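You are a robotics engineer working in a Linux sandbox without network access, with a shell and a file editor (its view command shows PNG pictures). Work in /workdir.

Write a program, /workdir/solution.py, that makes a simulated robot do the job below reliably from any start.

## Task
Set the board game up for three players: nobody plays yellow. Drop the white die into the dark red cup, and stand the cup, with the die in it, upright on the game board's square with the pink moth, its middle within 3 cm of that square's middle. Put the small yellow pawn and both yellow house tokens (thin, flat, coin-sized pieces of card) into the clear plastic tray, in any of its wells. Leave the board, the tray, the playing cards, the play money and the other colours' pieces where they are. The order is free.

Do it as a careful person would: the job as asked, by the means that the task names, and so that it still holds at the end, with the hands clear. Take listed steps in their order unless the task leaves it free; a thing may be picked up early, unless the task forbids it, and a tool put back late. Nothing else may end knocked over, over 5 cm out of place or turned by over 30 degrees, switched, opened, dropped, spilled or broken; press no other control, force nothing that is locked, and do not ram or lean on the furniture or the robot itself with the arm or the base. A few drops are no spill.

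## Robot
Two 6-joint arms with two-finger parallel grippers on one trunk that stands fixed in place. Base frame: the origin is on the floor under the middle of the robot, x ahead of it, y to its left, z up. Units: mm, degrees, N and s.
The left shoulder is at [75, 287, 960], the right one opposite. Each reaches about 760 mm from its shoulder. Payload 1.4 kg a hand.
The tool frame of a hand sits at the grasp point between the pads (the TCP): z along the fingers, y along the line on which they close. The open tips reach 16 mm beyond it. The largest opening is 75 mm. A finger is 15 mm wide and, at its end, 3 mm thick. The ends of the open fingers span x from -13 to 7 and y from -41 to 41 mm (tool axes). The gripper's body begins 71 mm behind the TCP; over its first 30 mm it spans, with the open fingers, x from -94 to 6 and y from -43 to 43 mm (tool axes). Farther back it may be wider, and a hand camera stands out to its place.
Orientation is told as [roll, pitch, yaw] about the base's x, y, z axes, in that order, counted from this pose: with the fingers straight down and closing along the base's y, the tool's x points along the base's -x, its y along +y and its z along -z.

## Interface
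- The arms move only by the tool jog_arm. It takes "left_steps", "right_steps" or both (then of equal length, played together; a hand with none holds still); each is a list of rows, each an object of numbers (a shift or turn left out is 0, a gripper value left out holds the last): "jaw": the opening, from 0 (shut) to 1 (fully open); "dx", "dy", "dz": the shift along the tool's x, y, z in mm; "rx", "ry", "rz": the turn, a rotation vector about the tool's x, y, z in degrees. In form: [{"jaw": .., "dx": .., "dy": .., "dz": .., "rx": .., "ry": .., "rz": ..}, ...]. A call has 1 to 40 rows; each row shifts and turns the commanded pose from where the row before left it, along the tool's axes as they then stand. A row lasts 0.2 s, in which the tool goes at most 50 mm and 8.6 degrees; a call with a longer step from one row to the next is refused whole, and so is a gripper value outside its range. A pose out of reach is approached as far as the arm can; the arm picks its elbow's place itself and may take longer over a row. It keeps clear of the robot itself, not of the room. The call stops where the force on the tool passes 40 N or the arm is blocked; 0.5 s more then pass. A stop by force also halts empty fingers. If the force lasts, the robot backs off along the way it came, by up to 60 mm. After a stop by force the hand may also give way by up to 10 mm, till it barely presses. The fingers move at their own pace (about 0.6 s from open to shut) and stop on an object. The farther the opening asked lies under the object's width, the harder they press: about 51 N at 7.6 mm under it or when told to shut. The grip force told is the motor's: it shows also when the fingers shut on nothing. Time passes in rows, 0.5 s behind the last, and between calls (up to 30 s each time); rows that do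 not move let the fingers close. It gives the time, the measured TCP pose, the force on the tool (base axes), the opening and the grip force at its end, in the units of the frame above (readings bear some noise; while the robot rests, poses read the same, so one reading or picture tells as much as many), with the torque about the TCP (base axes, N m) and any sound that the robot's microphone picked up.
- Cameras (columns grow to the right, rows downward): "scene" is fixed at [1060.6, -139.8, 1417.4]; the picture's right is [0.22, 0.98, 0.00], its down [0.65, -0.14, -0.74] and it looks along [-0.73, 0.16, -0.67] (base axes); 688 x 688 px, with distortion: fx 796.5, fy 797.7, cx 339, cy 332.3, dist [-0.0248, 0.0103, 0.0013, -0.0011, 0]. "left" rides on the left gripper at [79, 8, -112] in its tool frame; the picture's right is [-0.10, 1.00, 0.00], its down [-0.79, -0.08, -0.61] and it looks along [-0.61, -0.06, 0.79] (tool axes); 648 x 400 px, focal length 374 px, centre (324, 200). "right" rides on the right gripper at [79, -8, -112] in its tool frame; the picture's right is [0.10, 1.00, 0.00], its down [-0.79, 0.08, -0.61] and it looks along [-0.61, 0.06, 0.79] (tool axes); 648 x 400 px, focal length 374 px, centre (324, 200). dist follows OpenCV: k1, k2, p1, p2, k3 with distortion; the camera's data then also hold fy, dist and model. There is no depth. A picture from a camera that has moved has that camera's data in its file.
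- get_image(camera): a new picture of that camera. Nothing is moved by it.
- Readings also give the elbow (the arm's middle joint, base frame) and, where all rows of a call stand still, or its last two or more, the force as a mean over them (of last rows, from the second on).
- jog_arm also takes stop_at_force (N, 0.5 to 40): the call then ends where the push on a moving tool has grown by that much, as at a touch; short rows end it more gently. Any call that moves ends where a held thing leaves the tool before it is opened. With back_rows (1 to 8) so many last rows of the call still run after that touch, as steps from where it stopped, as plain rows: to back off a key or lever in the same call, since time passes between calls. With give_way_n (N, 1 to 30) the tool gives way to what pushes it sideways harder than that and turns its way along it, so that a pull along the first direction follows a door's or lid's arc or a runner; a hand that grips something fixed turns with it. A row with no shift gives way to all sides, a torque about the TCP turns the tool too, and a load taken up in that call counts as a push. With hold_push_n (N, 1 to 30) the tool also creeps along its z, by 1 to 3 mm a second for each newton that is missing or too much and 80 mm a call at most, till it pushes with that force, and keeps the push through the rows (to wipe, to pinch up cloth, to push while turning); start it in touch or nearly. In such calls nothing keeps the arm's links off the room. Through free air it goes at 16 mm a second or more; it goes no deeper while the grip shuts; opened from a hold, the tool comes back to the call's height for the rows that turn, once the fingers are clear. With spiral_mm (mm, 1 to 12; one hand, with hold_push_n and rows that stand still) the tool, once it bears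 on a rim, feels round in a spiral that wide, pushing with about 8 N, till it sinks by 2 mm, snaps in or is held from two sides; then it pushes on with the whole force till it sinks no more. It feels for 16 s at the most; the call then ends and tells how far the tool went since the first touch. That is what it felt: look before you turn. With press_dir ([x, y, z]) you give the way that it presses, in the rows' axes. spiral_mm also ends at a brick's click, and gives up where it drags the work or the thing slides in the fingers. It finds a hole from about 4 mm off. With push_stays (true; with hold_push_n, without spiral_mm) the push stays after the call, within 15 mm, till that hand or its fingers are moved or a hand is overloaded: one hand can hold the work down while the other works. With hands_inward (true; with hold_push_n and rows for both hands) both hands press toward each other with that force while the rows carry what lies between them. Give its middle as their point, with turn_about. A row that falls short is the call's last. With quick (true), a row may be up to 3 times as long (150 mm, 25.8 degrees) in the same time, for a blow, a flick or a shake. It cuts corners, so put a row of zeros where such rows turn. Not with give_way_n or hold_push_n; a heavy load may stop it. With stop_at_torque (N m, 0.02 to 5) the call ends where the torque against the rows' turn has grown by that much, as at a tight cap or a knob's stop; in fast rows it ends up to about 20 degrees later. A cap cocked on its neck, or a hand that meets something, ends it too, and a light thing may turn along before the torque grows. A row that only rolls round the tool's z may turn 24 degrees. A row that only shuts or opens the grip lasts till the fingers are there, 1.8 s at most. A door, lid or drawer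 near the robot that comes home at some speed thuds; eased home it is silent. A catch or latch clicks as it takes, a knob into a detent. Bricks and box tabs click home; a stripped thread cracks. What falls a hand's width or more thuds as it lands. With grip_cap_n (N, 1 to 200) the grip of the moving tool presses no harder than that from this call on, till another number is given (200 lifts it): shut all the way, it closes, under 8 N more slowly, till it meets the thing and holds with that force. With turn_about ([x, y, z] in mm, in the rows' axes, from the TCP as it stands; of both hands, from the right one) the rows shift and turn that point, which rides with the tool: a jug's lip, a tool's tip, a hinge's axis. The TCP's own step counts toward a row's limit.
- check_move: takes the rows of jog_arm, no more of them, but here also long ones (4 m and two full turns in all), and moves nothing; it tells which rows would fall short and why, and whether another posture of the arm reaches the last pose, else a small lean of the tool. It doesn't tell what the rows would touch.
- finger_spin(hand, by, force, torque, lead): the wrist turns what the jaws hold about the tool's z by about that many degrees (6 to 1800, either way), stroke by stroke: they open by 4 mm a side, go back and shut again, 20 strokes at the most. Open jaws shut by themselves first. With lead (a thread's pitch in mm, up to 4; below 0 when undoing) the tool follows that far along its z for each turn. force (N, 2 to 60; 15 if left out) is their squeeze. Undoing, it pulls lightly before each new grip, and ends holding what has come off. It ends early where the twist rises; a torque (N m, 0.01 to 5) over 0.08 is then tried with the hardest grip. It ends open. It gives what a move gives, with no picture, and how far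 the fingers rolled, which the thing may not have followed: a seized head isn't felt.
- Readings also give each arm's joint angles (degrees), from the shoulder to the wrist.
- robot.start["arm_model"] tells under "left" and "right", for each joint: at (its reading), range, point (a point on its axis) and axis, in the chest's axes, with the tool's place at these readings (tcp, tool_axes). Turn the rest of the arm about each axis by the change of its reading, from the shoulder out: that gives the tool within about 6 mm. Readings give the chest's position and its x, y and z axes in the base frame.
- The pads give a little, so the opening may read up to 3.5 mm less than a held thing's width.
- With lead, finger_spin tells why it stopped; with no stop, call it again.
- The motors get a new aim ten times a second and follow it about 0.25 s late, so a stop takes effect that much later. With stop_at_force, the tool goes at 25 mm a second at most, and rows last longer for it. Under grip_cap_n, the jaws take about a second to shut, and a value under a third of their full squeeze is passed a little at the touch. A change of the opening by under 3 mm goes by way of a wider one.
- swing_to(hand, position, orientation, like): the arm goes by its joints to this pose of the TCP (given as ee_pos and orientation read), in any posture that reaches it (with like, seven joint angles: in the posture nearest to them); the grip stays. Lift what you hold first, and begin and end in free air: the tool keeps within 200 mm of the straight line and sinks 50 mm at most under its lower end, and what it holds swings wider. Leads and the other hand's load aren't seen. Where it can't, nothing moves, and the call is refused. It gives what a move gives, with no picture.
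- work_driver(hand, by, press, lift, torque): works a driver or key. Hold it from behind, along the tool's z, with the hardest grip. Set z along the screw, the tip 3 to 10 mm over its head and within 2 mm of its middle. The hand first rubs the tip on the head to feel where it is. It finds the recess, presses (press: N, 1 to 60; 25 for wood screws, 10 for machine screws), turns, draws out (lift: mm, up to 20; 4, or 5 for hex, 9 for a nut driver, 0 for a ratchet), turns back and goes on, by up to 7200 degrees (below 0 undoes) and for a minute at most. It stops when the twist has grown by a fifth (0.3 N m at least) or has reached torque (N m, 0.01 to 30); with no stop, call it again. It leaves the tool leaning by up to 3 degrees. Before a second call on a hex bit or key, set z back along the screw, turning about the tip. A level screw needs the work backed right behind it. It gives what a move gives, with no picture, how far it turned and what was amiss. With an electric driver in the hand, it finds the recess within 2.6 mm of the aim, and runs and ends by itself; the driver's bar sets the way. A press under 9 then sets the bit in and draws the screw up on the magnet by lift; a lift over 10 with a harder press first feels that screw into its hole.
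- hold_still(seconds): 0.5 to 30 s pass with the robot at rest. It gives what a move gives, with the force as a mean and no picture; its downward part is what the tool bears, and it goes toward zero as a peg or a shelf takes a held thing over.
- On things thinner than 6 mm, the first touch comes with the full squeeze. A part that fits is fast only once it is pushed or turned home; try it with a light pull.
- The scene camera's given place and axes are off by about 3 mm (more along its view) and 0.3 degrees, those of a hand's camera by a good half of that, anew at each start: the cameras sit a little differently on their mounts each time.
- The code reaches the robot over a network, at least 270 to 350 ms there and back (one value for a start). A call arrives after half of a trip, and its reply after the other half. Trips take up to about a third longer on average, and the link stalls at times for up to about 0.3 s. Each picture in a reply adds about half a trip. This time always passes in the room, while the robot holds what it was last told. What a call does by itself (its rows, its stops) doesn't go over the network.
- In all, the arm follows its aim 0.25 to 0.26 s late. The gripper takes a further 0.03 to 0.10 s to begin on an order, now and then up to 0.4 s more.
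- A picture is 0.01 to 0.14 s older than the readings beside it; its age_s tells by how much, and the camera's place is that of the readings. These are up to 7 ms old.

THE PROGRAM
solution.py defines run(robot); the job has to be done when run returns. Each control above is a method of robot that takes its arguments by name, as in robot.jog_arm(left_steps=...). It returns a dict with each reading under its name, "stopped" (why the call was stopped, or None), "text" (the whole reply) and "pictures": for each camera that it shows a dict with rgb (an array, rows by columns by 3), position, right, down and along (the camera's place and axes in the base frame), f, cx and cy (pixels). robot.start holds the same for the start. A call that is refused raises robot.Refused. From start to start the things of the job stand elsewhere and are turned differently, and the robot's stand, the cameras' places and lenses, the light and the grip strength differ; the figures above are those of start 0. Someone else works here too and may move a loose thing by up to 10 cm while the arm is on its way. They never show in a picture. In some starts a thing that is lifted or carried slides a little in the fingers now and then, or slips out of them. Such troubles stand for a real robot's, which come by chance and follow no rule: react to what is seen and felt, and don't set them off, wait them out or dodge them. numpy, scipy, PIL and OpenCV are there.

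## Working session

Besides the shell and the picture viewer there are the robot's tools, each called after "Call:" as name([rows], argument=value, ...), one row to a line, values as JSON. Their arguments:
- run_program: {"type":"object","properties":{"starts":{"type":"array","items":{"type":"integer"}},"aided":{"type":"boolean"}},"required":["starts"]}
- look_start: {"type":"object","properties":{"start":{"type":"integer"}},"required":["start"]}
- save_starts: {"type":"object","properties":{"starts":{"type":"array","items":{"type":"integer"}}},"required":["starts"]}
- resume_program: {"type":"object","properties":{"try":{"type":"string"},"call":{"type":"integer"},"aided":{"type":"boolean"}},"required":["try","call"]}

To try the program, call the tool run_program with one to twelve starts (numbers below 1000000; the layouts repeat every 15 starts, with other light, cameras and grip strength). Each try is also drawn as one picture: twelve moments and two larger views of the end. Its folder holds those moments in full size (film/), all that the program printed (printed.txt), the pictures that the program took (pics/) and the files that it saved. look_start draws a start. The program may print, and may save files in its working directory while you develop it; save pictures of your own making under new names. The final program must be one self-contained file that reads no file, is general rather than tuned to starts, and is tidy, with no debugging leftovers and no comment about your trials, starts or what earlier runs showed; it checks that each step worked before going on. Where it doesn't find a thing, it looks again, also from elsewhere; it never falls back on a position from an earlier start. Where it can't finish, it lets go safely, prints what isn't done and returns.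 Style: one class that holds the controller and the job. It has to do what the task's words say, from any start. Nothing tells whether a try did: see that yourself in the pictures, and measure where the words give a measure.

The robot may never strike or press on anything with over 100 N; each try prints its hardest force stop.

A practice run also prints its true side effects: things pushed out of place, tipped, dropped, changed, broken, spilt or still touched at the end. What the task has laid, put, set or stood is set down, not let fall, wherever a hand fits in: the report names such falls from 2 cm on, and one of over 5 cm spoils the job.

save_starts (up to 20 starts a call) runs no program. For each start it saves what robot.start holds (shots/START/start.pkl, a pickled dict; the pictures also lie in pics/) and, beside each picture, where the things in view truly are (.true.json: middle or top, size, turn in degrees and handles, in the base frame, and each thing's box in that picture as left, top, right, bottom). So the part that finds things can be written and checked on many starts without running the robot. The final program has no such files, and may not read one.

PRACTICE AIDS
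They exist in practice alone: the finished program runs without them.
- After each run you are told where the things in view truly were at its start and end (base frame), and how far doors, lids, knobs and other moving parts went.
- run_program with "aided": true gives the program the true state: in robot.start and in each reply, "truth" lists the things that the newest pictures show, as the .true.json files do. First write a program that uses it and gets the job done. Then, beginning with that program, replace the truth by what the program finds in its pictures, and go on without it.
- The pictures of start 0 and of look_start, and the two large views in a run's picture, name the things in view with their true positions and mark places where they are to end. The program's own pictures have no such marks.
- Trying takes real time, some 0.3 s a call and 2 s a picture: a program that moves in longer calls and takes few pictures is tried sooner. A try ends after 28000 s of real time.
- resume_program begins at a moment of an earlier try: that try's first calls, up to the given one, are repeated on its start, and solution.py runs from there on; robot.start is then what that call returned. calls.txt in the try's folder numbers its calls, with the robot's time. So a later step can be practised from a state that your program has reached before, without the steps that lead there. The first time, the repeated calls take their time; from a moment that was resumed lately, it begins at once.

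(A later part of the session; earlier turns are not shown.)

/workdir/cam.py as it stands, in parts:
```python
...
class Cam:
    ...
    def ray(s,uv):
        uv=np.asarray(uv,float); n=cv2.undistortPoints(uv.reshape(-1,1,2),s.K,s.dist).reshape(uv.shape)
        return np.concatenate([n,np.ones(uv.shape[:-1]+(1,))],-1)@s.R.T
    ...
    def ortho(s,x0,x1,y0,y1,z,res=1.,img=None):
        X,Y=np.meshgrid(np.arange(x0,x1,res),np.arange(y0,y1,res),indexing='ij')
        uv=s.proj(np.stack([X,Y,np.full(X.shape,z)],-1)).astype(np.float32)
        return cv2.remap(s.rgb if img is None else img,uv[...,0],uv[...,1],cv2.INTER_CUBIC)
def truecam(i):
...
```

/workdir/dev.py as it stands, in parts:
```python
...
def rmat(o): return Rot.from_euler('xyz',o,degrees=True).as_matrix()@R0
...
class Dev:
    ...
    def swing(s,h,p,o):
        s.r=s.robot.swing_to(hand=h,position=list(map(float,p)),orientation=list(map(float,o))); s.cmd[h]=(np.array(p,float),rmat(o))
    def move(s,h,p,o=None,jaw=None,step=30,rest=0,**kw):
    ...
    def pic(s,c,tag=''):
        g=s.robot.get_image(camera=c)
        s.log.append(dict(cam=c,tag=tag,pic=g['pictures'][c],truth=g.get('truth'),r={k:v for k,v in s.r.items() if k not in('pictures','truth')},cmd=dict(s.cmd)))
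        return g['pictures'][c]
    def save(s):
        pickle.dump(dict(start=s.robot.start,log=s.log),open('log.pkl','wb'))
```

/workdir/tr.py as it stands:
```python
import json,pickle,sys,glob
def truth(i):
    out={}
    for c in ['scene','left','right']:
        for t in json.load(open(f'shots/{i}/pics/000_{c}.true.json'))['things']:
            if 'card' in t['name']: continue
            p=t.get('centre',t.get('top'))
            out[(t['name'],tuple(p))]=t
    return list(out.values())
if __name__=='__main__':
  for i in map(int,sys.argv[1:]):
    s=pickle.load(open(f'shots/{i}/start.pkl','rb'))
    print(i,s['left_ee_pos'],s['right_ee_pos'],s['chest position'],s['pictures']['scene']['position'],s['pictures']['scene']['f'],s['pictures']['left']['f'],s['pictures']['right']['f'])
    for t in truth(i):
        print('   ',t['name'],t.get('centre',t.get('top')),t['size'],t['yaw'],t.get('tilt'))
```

View /workdir/v/t.png

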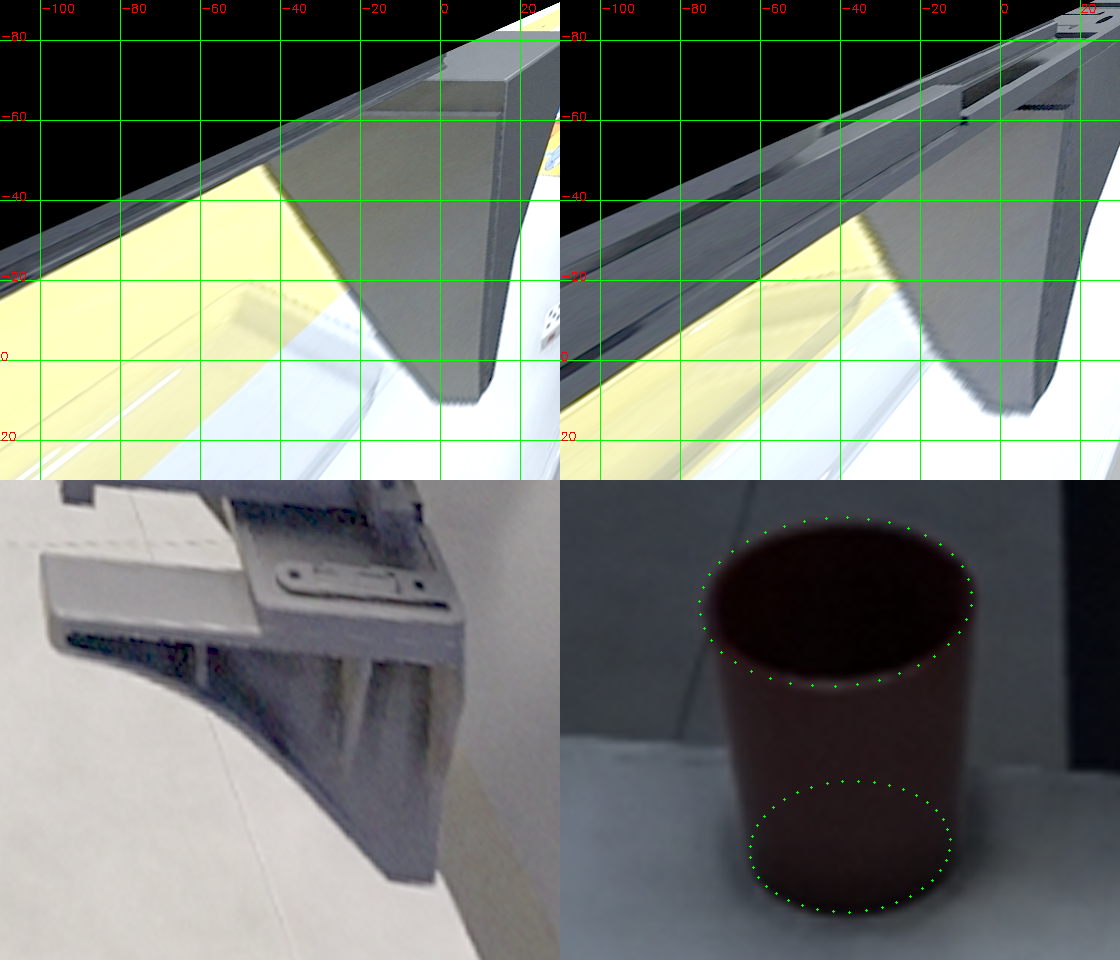

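```bash
cd /workdir; cat > solution.py <<'E'
import sys; sys.path.insert(0,'/workdir')
from dev import *
def run(robot):
    d=Dev(robot)
    T=robot.start['truth']
    get=lambda n:[np.array(t['centre']) for t in T if t['name']==n]
    h='left'
    d.swing(h,[330,250,980],[0,0,0]); d.swing('right',[280,-330,1000],[0,0,0]); d.pic('scene')
    for p in sorted(get('yellow house token'),key=lambda p:-p[1])+get('yellow pawn'):
        pit=-8 if np.hypot(p[0]+44-60,p[1]-300)>490 else 0
        for z,j in ((900,1),(830,1),(785,.55)):
            d.move(h,[p[0],p[1],z],[0,pit,0],jaw=j,rest=1); d.pic(h,f'z{z}')
        d.move(h,[p[0],p[1],880],[0,pit,0],jaw=1)
    t=get('clear game tray')[0]
    d.move(h,[440,t[1],930],[0,-10,0],jaw=1); d.pic(h,'tray')
    d.move(h,[330,300,980],[0,0,0])
    h='right'
    p=get('dice cup')[0]
    for z in (930,860):
        d.move(h,[p[0],p[1],z],[0,-10,0],rest=1); d.pic(h,f'cup{z}')
    p=get('die')[0]
    for z in (900,850):
        d.move(h,[p[0],p[1],z],[0,-20,20],rest=1); d.pic(h,f'die{z}')
    d.move(h,[300,-300,980],[0,0,0]);d.pic('scene')
    d.save()
E
```

```text
(no output)
```

Call:
run_program(starts=[12,8,4], aided=true)

```text
start 12: the program ran to its end; ended at 45 s after 37 calls; force stops 0; side effects: none; picture: runs/005_start12/film.png
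truly, at the start (base frame, mm): die middle [447.0, -50.0, 746.0], turned -154.0 degrees; dice cup middle [433.0, -162.0, 778.0], turned 83.0 degrees; pink moth square top [545.0, -219.0, 741.0], turned -90.0 degrees; yellow pawn middle [425.0, 53.0, 745.0], turned -90.0 degrees; clear game tray middle [570.0, 60.0, 753.0], turned 0.0 degrees; yellow house token middle [388.0, 150.0, 740.0], turned 129.0 degrees; yellow house token middle [390.0, 294.0, 740.0], turned -71.0 degrees; yellow-backed golden moth card middle [450.0, -247.0, 744.0]; yellow-backed silver whale card middle [453.0, -247.0, 746.0]; yellow-backed night moth card middle [449.0, -247.0, 743.0]; yellow-backed white egret card middle [453.0, -247.0, 745.0]; yellow-backed sand crab card middle [447.0, -249.0, 742.0]; yellow-backed purple crab card middle [443.0, -249.0, 740.0]; yellow-backed red crane card middle [452.0, -248.0, 745.0]; yellow-backed turtle card middle [445.0, -251.0, 741.0]; yellow-backed speckled hen card middle [451.0, -250.0, 744.0]
truly, at the end (base frame, mm): die middle [447.0, -50.0, 746.0], turned -154.0 degrees; dice cup middle [433.0, -162.0, 778.0], turned 83.0 degrees; pink moth square top [545.0, -219.0, 741.0], turned -90.0 degrees; yellow pawn middle [425.0, 53.0, 745.0], turned -90.0 degrees; clear game tray middle [570.0, 60.0, 753.0], turned 0.0 degrees; yellow house token middle [388.0, 150.0, 740.0], turned 129.0 degrees; yellow house token middle [390.0, 294.0, 740.0], turned -71.0 degrees; yellow-backed turtle card middle [445.0, -251.0, 741.0]; yellow-backed purple crab card middle [443.0, -249.0, 740.0]; yellow-backed sand crab card middle [447.0, -249.0, 742.0]; yellow-backed golden moth card middle [450.0, -247.0, 744.0]; blue-backed golden carp card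 middle [454.0, -352.0, 746.0]; yellow-backed silver whale card middle [453.0, -247.0, 746.0]; yellow-backed night moth card middle [449.0, -247.0, 743.0]; yellow-backed speckled hen card middle [451.0, -250.0, 744.0]; yellow-backed red crane card middle [452.0, -248.0, 745.0]

start 8: the program ran to its end; ended at 49 s after 37 calls; force stops 0; side effects: none; picture: runs/005_start8/film.png
truly, at the start (base frame, mm): die middle [398.0, 15.0, 746.0], turned 83.0 degrees; dice cup middle [417.0, -80.0, 778.0], turned 65.0 degrees; pink moth square top [545.0, -169.0, 741.0], turned -90.0 degrees; yellow pawn middle [425.0, 103.0, 745.0], turned -90.0 degrees; clear game tray middle [619.0, 164.0, 753.0], turned -19.0 degrees; yellow house token middle [426.0, 334.0, 740.0], turned -93.0 degrees; yellow house token middle [503.0, 399.0, 740.0], turned 13.0 degrees; yellow-backed golden moth card middle [450.0, -197.0, 744.0]; yellow-backed purple crab card middle [443.0, -199.0, 740.0]; yellow-backed silver whale card middle [453.0, -197.0, 746.0]; yellow-backed night moth card middle [449.0, -197.0, 743.0]; yellow-backed sand crab card middle [447.0, -199.0, 742.0]; yellow-backed red crane card middle [452.0, -198.0, 745.0]; yellow-backed turtle card middle [445.0, -201.0, 741.0]; yellow-backed speckled hen card middle [451.0, -200.0, 744.0]; yellow-backed starfish card middle [456.0, -203.0, 742.0]
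truly, at the end (base frame, mm): die middle [398.0, 15.0, 746.0], turned 83.0 degrees; dice cup middle [417.0, -80.0, 778.0], turned 65.0 degrees; pink moth square top [545.0, -169.0, 741.0], turned -90.0 degrees; yellow pawn middle [425.0, 103.0, 745.0], turned -90.0 degrees; clear game tray middle [619.0, 164.0, 753.0], turned -19.0 degrees; yellow house token middle [426.0, 334.0, 740.0], turned -93.0 degrees; yellow house token middle [503.0, 399.0, 740.0], turned 13.0 degrees; blue-backed golden carp card middle [454.0, -302.0, 746.0]; blue-backed pink moth card middle [449.0, -297.0, 740.0]; blue-backed golden pheasant card middle [457.0, -303.0, 745.0]; blue-backed squid card middle [450.0, -307.0, 741.0]; blue-backed blue whale card middle [452.0, -293.0, 741.0]; blue-backed green carp card middle [457.0, -298.0, 745.0]; blue-backed yellow fish card middle [453.0, -309.0, 742.0]; blue-backed red beetle card middle [455.0, -307.0, 743.0]; blue-backed brown snail card middle [457.0, -306.0, 744.0]

start 4: the program ran to its end; ended at 48 s after 37 calls; force stops 0; side effects: none; picture: runs/005_start4/film.png
truly, at the start (base frame, mm): die middle [449.0, 37.0, 746.0], turned -177.0 degrees; dice cup middle [476.0, -171.0, 778.0], turned -174.0 degrees; pink moth square top [595.0, -219.0, 741.0], turned -90.0 degrees; yellow pawn middle [475.0, 53.0, 745.0], turned -90.0 degrees; clear game tray middle [672.0, 171.0, 753.0], turned 134.0 degrees; yellow house token middle [488.0, 227.0, 740.0], turned 43.0 degrees; yellow house token middle [453.0, 185.0, 740.0], turned -43.0 degrees; yellow-backed purple crab card middle [493.0, -249.0, 740.0]; yellow-backed sand crab card middle [497.0, -249.0, 742.0]; yellow-backed golden moth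 card middle [500.0, -247.0, 744.0]; yellow-backed night moth card middle [499.0, -247.0, 743.0]; yellow-backed turtle card middle [495.0, -251.0, 741.0]; yellow-backed silver whale card middle [503.0, -247.0, 746.0]; yellow-backed red crane card middle [502.0, -248.0, 745.0]; yellow-backed speckled hen card middle [501.0, -250.0, 744.0]; yellow-backed starfish card middle [506.0, -253.0, 742.0]
truly, at the end (base frame, mm): die middle [449.0, 37.0, 746.0], turned -177.0 degrees; dice cup middle [476.0, -171.0, 778.0], turned -174.0 degrees; pink moth square top [595.0, -219.0, 741.0], turned -90.0 degrees; yellow pawn middle [475.0, 53.0, 745.0], turned -90.0 degrees; clear game tray middle [672.0, 171.0, 753.0], turned 134.0 degrees; yellow house token middle [488.0, 227.0, 740.0], turned 43.0 degrees; yellow house token middle [453.0, 185.0, 740.0], turned -43.0 degrees; yellow-backed purple crab card middle [493.0, -249.0, 740.0]; yellow-backed turtle card middle [495.0, -251.0, 741.0]; yellow-backed sand crab card middle [497.0, -249.0, 742.0]; yellow-backed golden moth card middle [500.0, -247.0, 744.0]; yellow-backed night moth card middle [499.0, -247.0, 743.0]; yellow-backed speckled hen card middle [501.0, -250.0, 744.0]; blue-backed golden carp card middle [504.0, -352.0, 746.0]; yellow-backed red crane card middle [502.0, -248.0, 745.0]; yellow-backed silver whale card middle [503.0, -247.0, 746.0]
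```

```bash
cd /workdir; cat > mont.py <<'E'
import sys,pickle,cv2,numpy as np
def mont(ims,cols,out,scale=1):
    h=max(i.shape[0] for i in ims);w=max(i.shape[1] for i in ims)
    ims=[cv2.copyMakeBorder(np.ascontiguousarray(i),0,h-i.shape[0],0,w-i.shape[1],cv2.BORDER_CONSTANT) for i in ims]
    while len(ims)%cols: ims.append(np.zeros_like(ims[0]))
    M=np.vstack([np.hstack(ims[i:i+cols]) for i in range(0,len(ims),cols)])
    if scale!=1: M=cv2.resize(M,None,fx=scale,fy=scale,interpolation=cv2.INTER_AREA if scale<1 else cv2.INTER_CUBIC)
    cv2.imwrite(out,M[...,::-1])
if __name__=='__main__':
    L=pickle.load(open(sys.argv[1]+'/log.pkl','rb'))['log']
    mont([L[int(i)]['pic']['rgb'] for i in sys.argv[2:]],2,'v/m.png')
E
python3 mont.py runs/005_start12 4 5 6 9 10 12 14 13
```

```text
(no output)
```

View /workdir/v/m.png

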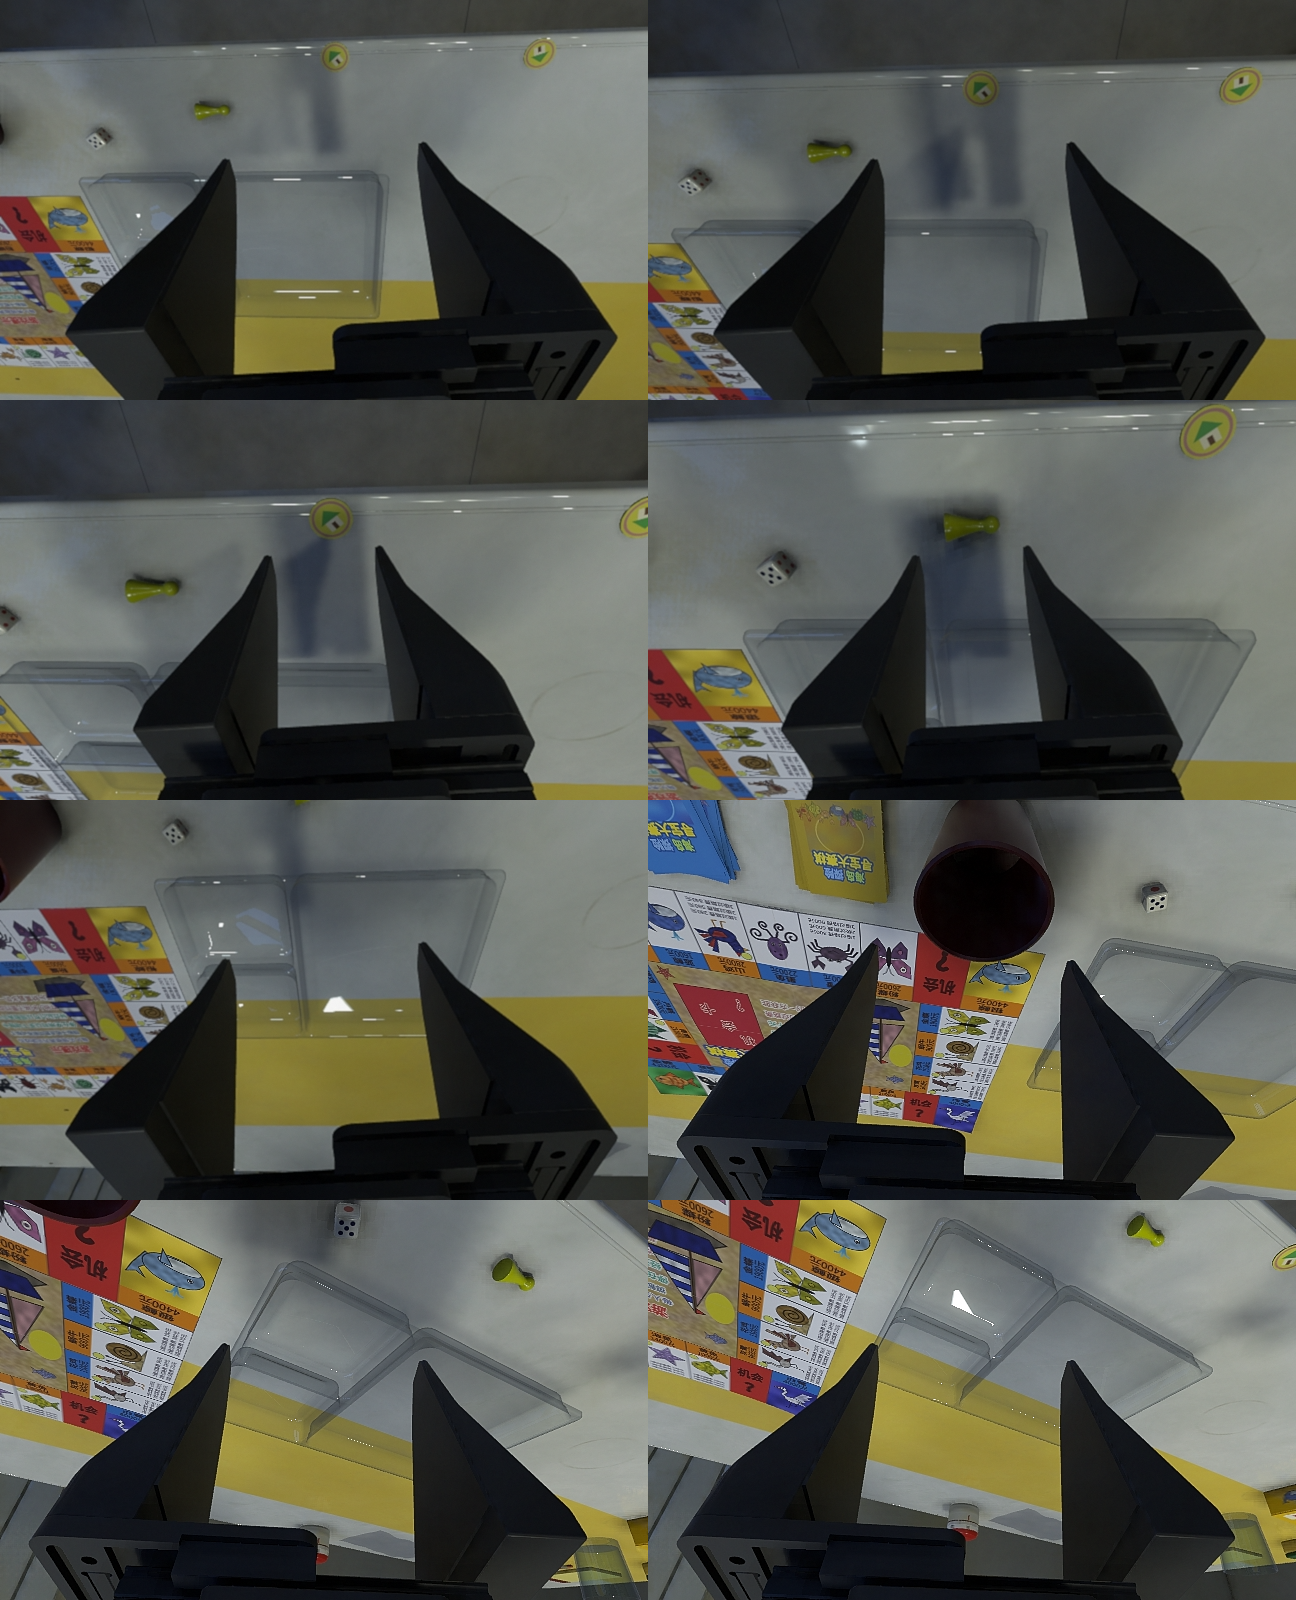

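```bash
cd /workdir; cat > a7.py <<'E'
from cam import *
from tr import truth
from mont import mont
np.set_printoptions(precision=2)
ims=[]
def patch(c,p,z=741,half=24,res=.4): return c.ortho(p[0]-half,p[0]+half,p[1]-half,p[1]+half,z,res)
for n in ('yellow house token','yellow pawn','die'):
  for i in (0,2,4,7,9,10,11,12,13,14):
    c,_=truecam(i); t=[t for t in truth(i) if t['name']==n][0]; ims.append(patch(c,t['centre'],t['centre'][2]+1))
for run in ('12','8','4'):
  L=pickle.load(open(f'runs/005_start{run}/log.pkl','rb'))
  for k,n in ((1,0),(2,0),(3,0),(4,1),(5,1),(6,1),(8,2),(9,2),(9,3),(14,3)):
    e=L['log'][k]; c=Cam(e['pic']); T=L['start']['truth']
    P=sorted([t['centre'] for t in T if 'token' in t['name']],key=lambda p:-p[1])+[t['centre'] for nn in('yellow pawn','die') for t in T if t['name']==nn]
    im=patch(c,P[n],P[n][2]+1); ims.append(im)
    if k==3:
        f=np.log(im.astype(float)+4); y=(f[...,0]+f[...,1])/2-f[...,2]; g=f[...,1]-f[...,0]
        m=(y>np.median(y)+.5).astype(np.uint8); cs=max(cv2.findContours(m,0,1)[0],key=len); (cx,cy),r=cv2.minEnclosingCircle(cs)
        rr=np.hypot(*np.meshgrid(np.arange(120)-cx,np.arange(120)-cy))*.4
        print(r*.4); 
        for ch in(y,g,f[...,:2].mean(-1)): print(np.array([ch[(rr>=a)&(rr<a+1)].mean() for a in range(14)]))
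mont(ims,10,'v/m.png')
E
python3 a7.py; cat >> a7b.py <<'E'
from cam import *
from dev import rmat
s=pickle.load(open('runs/005_start12/log.pkl','rb')); e=s['log'][4]
c=Cam(e['pic']); R=rmat(e['r']['left_orientation']); p=np.array(e['r']['left_ee_pos']); c.t=(c.t-p)@R; c.R=R.T@c.R
for uv in [(226,159),(222,160),(230,160),(170,222),(110,275),(68,330),(145,330),(420,142),(424,142),(455,182),(560,258),(615,330),(335,326),(335,370),(165,378)]:
    d=c.ray(np.array(uv,float)); print(uv, c.t+d*(7-c.t[0])/d[0])
E
python3 a7b.py
```

```text
7.8118431091308596
[ 0.1   0.14  0.15  0.26  0.47  0.68  0.77  0.55  0.28  0.39  0.17 -0.09 -0.11 -0.11]
[ 0.27  0.35  0.31  0.3   0.14  0.07  0.05 -0.01 -0.12 -0.01  0.06  0.08  0.08  0.08]
[4.45 4.35 4.3  4.32 4.49 4.62 4.65 4.61 4.43 4.58 4.5  4.49 4.52 4.51]
10.43872299194336
[ 0.08  0.09  0.11  0.19  0.41  0.61  0.74  0.57  0.22  0.38  0.22 -0.14 -0.18 -0.18]
[ 0.38  0.41  0.37  0.35  0.21  0.1   0.07  0.02 -0.12 -0.03  0.08  0.1   0.1   0.11]
[4.37 4.35 4.25 4.3  4.45 4.6  4.65 4.63 4.43 4.58 4.48 4.54 4.54 4.56]
10.511296844482423
[0.23 0.26 0.28 0.35 0.56 0.76 0.9  0.72 0.4  0.5  0.36 0.04 0.   0.  ]
[ 0.23  0.3   0.25  0.26  0.12  0.04  0.02 -0.03 -0.17 -0.07  0.02  0.05  0.05  0.05]
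[4.62 4.53 4.46 4.5  4.62 4.78 4.81 4.81 4.59 4.75 4.69 4.7  4.7  4.73]
(226, 159) [  7.  -37.6  10.7]
(222, 160) [  7.  -39.   10.2]
(230, 160) [  7.  -35.8   9.7]
(170, 222) [  7.  -47.8 -25.1]
(110, 275) [  7.  -57.6 -45.8]
(68, 330) [  7.  -60.1 -62.4]
(145, 330) [  7.  -40.8 -63.7]
(420, 142) [ 7.  36.8 11. ]
(424, 142) [ 7.  38.2 10.8]
(455, 182) [  7.   42.4 -15.9]
(560, 258) [  7.   58.1 -50.2]
(615, 330) [  7.   59.3 -70. ]
(335, 326) [  7.    3.  -65.4]
(335, 370) [  7.    2.8 -75.4]
(165, 378) [  7.  -32.  -75.3]
```

View /workdir/v/m.png

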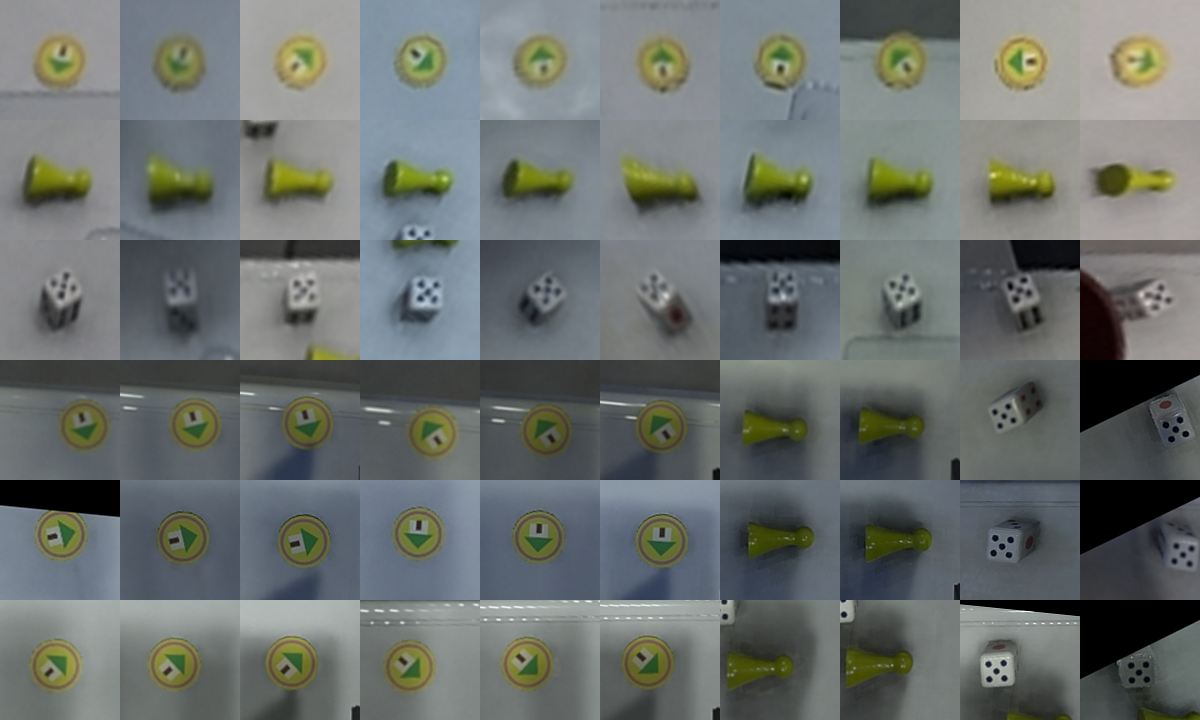

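```bash
cd /workdir; cat > a8.py <<'E'
from cam import *
from tr import truth
np.set_printoptions(precision=2)
def col(c,p,r=2):
    f=np.log(c.ortho(p[0]-r,p[0]+r,p[1]-r,p[1]+r,p[2],.5).reshape(-1,3).astype(float)+4); f=np.median(f,0)
    return np.array([f[:2].mean(),f[:2].mean()-f[2],f[1]-f[0]])
for i in range(15):
    c,o=truecam(i); T={t['name']:t for t in truth(i)}
    g=col(c,o+[480,-70,740],8); pw=np.array(T['yellow pawn']['centre'])+[0,-5,0]; cu=np.array(T['dice cup']['centre']); 
    print(i,'gray',g,'stripe',col(c,o+[740,-30,740],10)-g,'pawn',col(c,pw)-g,'card',col(c,o+[430,-235,746])-g,'cup',col(c,cu-[0,0,25],5)-g,'in',col(c,cu+[0,0,37],5)-g,'moth',col(c,o+[533,-226,741],2)-g,'red',col(c,o+[520,-185,741],3)-g)
E
python3 a8.py
```

```text
0 gray [ 4.97 -0.01  0.  ] stripe [ 0.05  0.92 -0.12] pawn [-0.21  1.94  0.05] card [-0.67  0.65  0.09] cup [-1.4   0.25 -0.47] in [-2.72  0.47 -0.92] moth [-0.87 -0.17 -0.34] red [-0.68  0.62 -1.16]
1 gray [ 4.76 -0.02  0.08] stripe [ 0.29  0.82 -0.1 ] pawn [0.06 1.95 0.03] card [-0.1   0.71 -0.05] cup [-1.11  0.27 -0.44] in [-2.37  0.47 -0.96] moth [-0.73 -0.37 -0.24] red [-0.38  0.39 -1.09]
2 gray [ 4.85 -0.12  0.07] stripe [ 0.09  0.91 -0.11] pawn [-0.18  1.74  0.03] card [-0.47  0.86 -0.03] cup [-1.4   0.23 -0.45] in [-2.71  0.47 -0.76] moth [-0.91 -0.25 -0.32] red [-0.65  0.55 -1.19]
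3 gray [ 5.19 -0.07  0.08] stripe [ 0.04  0.87 -0.1 ] pawn [-0.25  1.92  0.05] card [-0.59  0.61  0.11] cup [-1.27  0.21 -0.39] in [-2.63  0.55 -1.04] moth [-0.73 -0.21 -0.29] red [-0.58  0.56 -1.12]
4 gray [5.11 0.01 0.  ] stripe [ 0.09  0.85 -0.11] pawn [-0.13  2.07  0.04] card [-0.41  0.67  0.  ] cup [-1.18  0.18 -0.33] in [-2.61  0.7  -1.1 ] moth [-0.81 -0.19 -0.27] red [-0.48  0.5  -0.96]
5 gray [ 4.9   0.01 -0.01] stripe [ 0.36  0.92 -0.11] pawn [0.07 1.83 0.04] card [-0.34  0.81  0.03] cup [-1.03  0.25 -0.4 ] in [-2.27  0.68 -1.08] moth [-0.66 -0.19 -0.33] red [-0.4   0.62 -1.19]
6 gray [ 5.06 -0.06  0.04] stripe [ 0.1   0.92 -0.12] pawn [-0.73  1.64  0.06] card [-0.6   0.5   0.04] cup [-1.52  0.23 -0.38] in [-2.81  0.51 -0.95] moth [-0.87 -0.16 -0.3 ] red [-0.63  0.59 -1.07]
7 gray [ 5.   -0.16  0.12] stripe [ 0.06  0.84 -0.11] pawn [-0.12  1.82  0.04] card [-0.61  0.5   0.08] cup [-1.22  0.17 -0.35] in [-2.82  0.54 -0.89] moth [-0.72 -0.15 -0.25] red [-0.51  0.5  -0.94]
8 gray [ 4.98 -0.08  0.05] stripe [ 0.08  0.88 -0.11] pawn [-0.1   1.58  0.02] card [-0.34  0.73 -0.05] cup [-1.38  0.22 -0.46] in [-2.7   0.57 -1.04] moth [-1.01 -0.33 -0.22] red [-0.61  0.38 -1.02]
9 gray [ 4.89 -0.08  0.06] stripe [ 0.05  0.84 -0.11] pawn [-0.08  1.94  0.04] card [-0.58  0.53  0.11] cup [-1.23  0.19 -0.39] in [-2.67  0.69 -0.91] moth [-0.78 -0.18 -0.27] red [-0.55  0.51 -1.  ]
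10 gray [ 4.86 -0.06  0.03] stripe [ 0.07  0.89 -0.11] pawn [-0.01  1.3   0.01] card [-0.34  0.8  -0.05] cup [-1.35  0.31 -0.45] in [-2.64  0.48 -0.88] moth [-1.01 -0.37 -0.16] red [-0.61  0.28 -1.01]
11 gray [ 4.93 -0.09  0.08] stripe [ 0.02  0.87 -0.1 ] pawn [-0.22  1.86  0.05] card [-0.67  0.59  0.11] cup [-1.38  0.25 -0.45] in [-2.65  0.43 -1.06] moth [-0.94 -0.27 -0.33] red [-0.7   0.59 -1.22]
12 gray [ 4.77 -0.03  0.09] stripe [ 0.22  0.91 -0.12] pawn [0.01 2.41 0.02] card [-0.45  0.53  0.08] cup [-1.17  0.26 -0.42] in [-2.35  0.66 -1.03] moth [-0.69 -0.26 -0.27] red [-0.44  0.49 -1.09]
13 gray [ 4.99  0.07 -0.02] stripe [ 0.08  0.88 -0.1 ] pawn [-0.07  2.05  0.04] card [-0.52  0.7   0.03] cup [-1.33  0.25 -0.42] in [-2.67  0.64 -1.02] moth [-0.9  -0.31 -0.3 ] red [-0.64  0.39 -1.06]
14 gray [ 5.15  0.03 -0.03] stripe [ 0.07  0.91 -0.12] pawn [-0.79  1.69  0.04] card [-0.61  0.43  0.11] cup [-1.41  0.21 -0.44] in [-2.73  0.44 -0.91] moth [-0.7  -0.15 -0.26] red [-0.55  0.55 -1.01]
```

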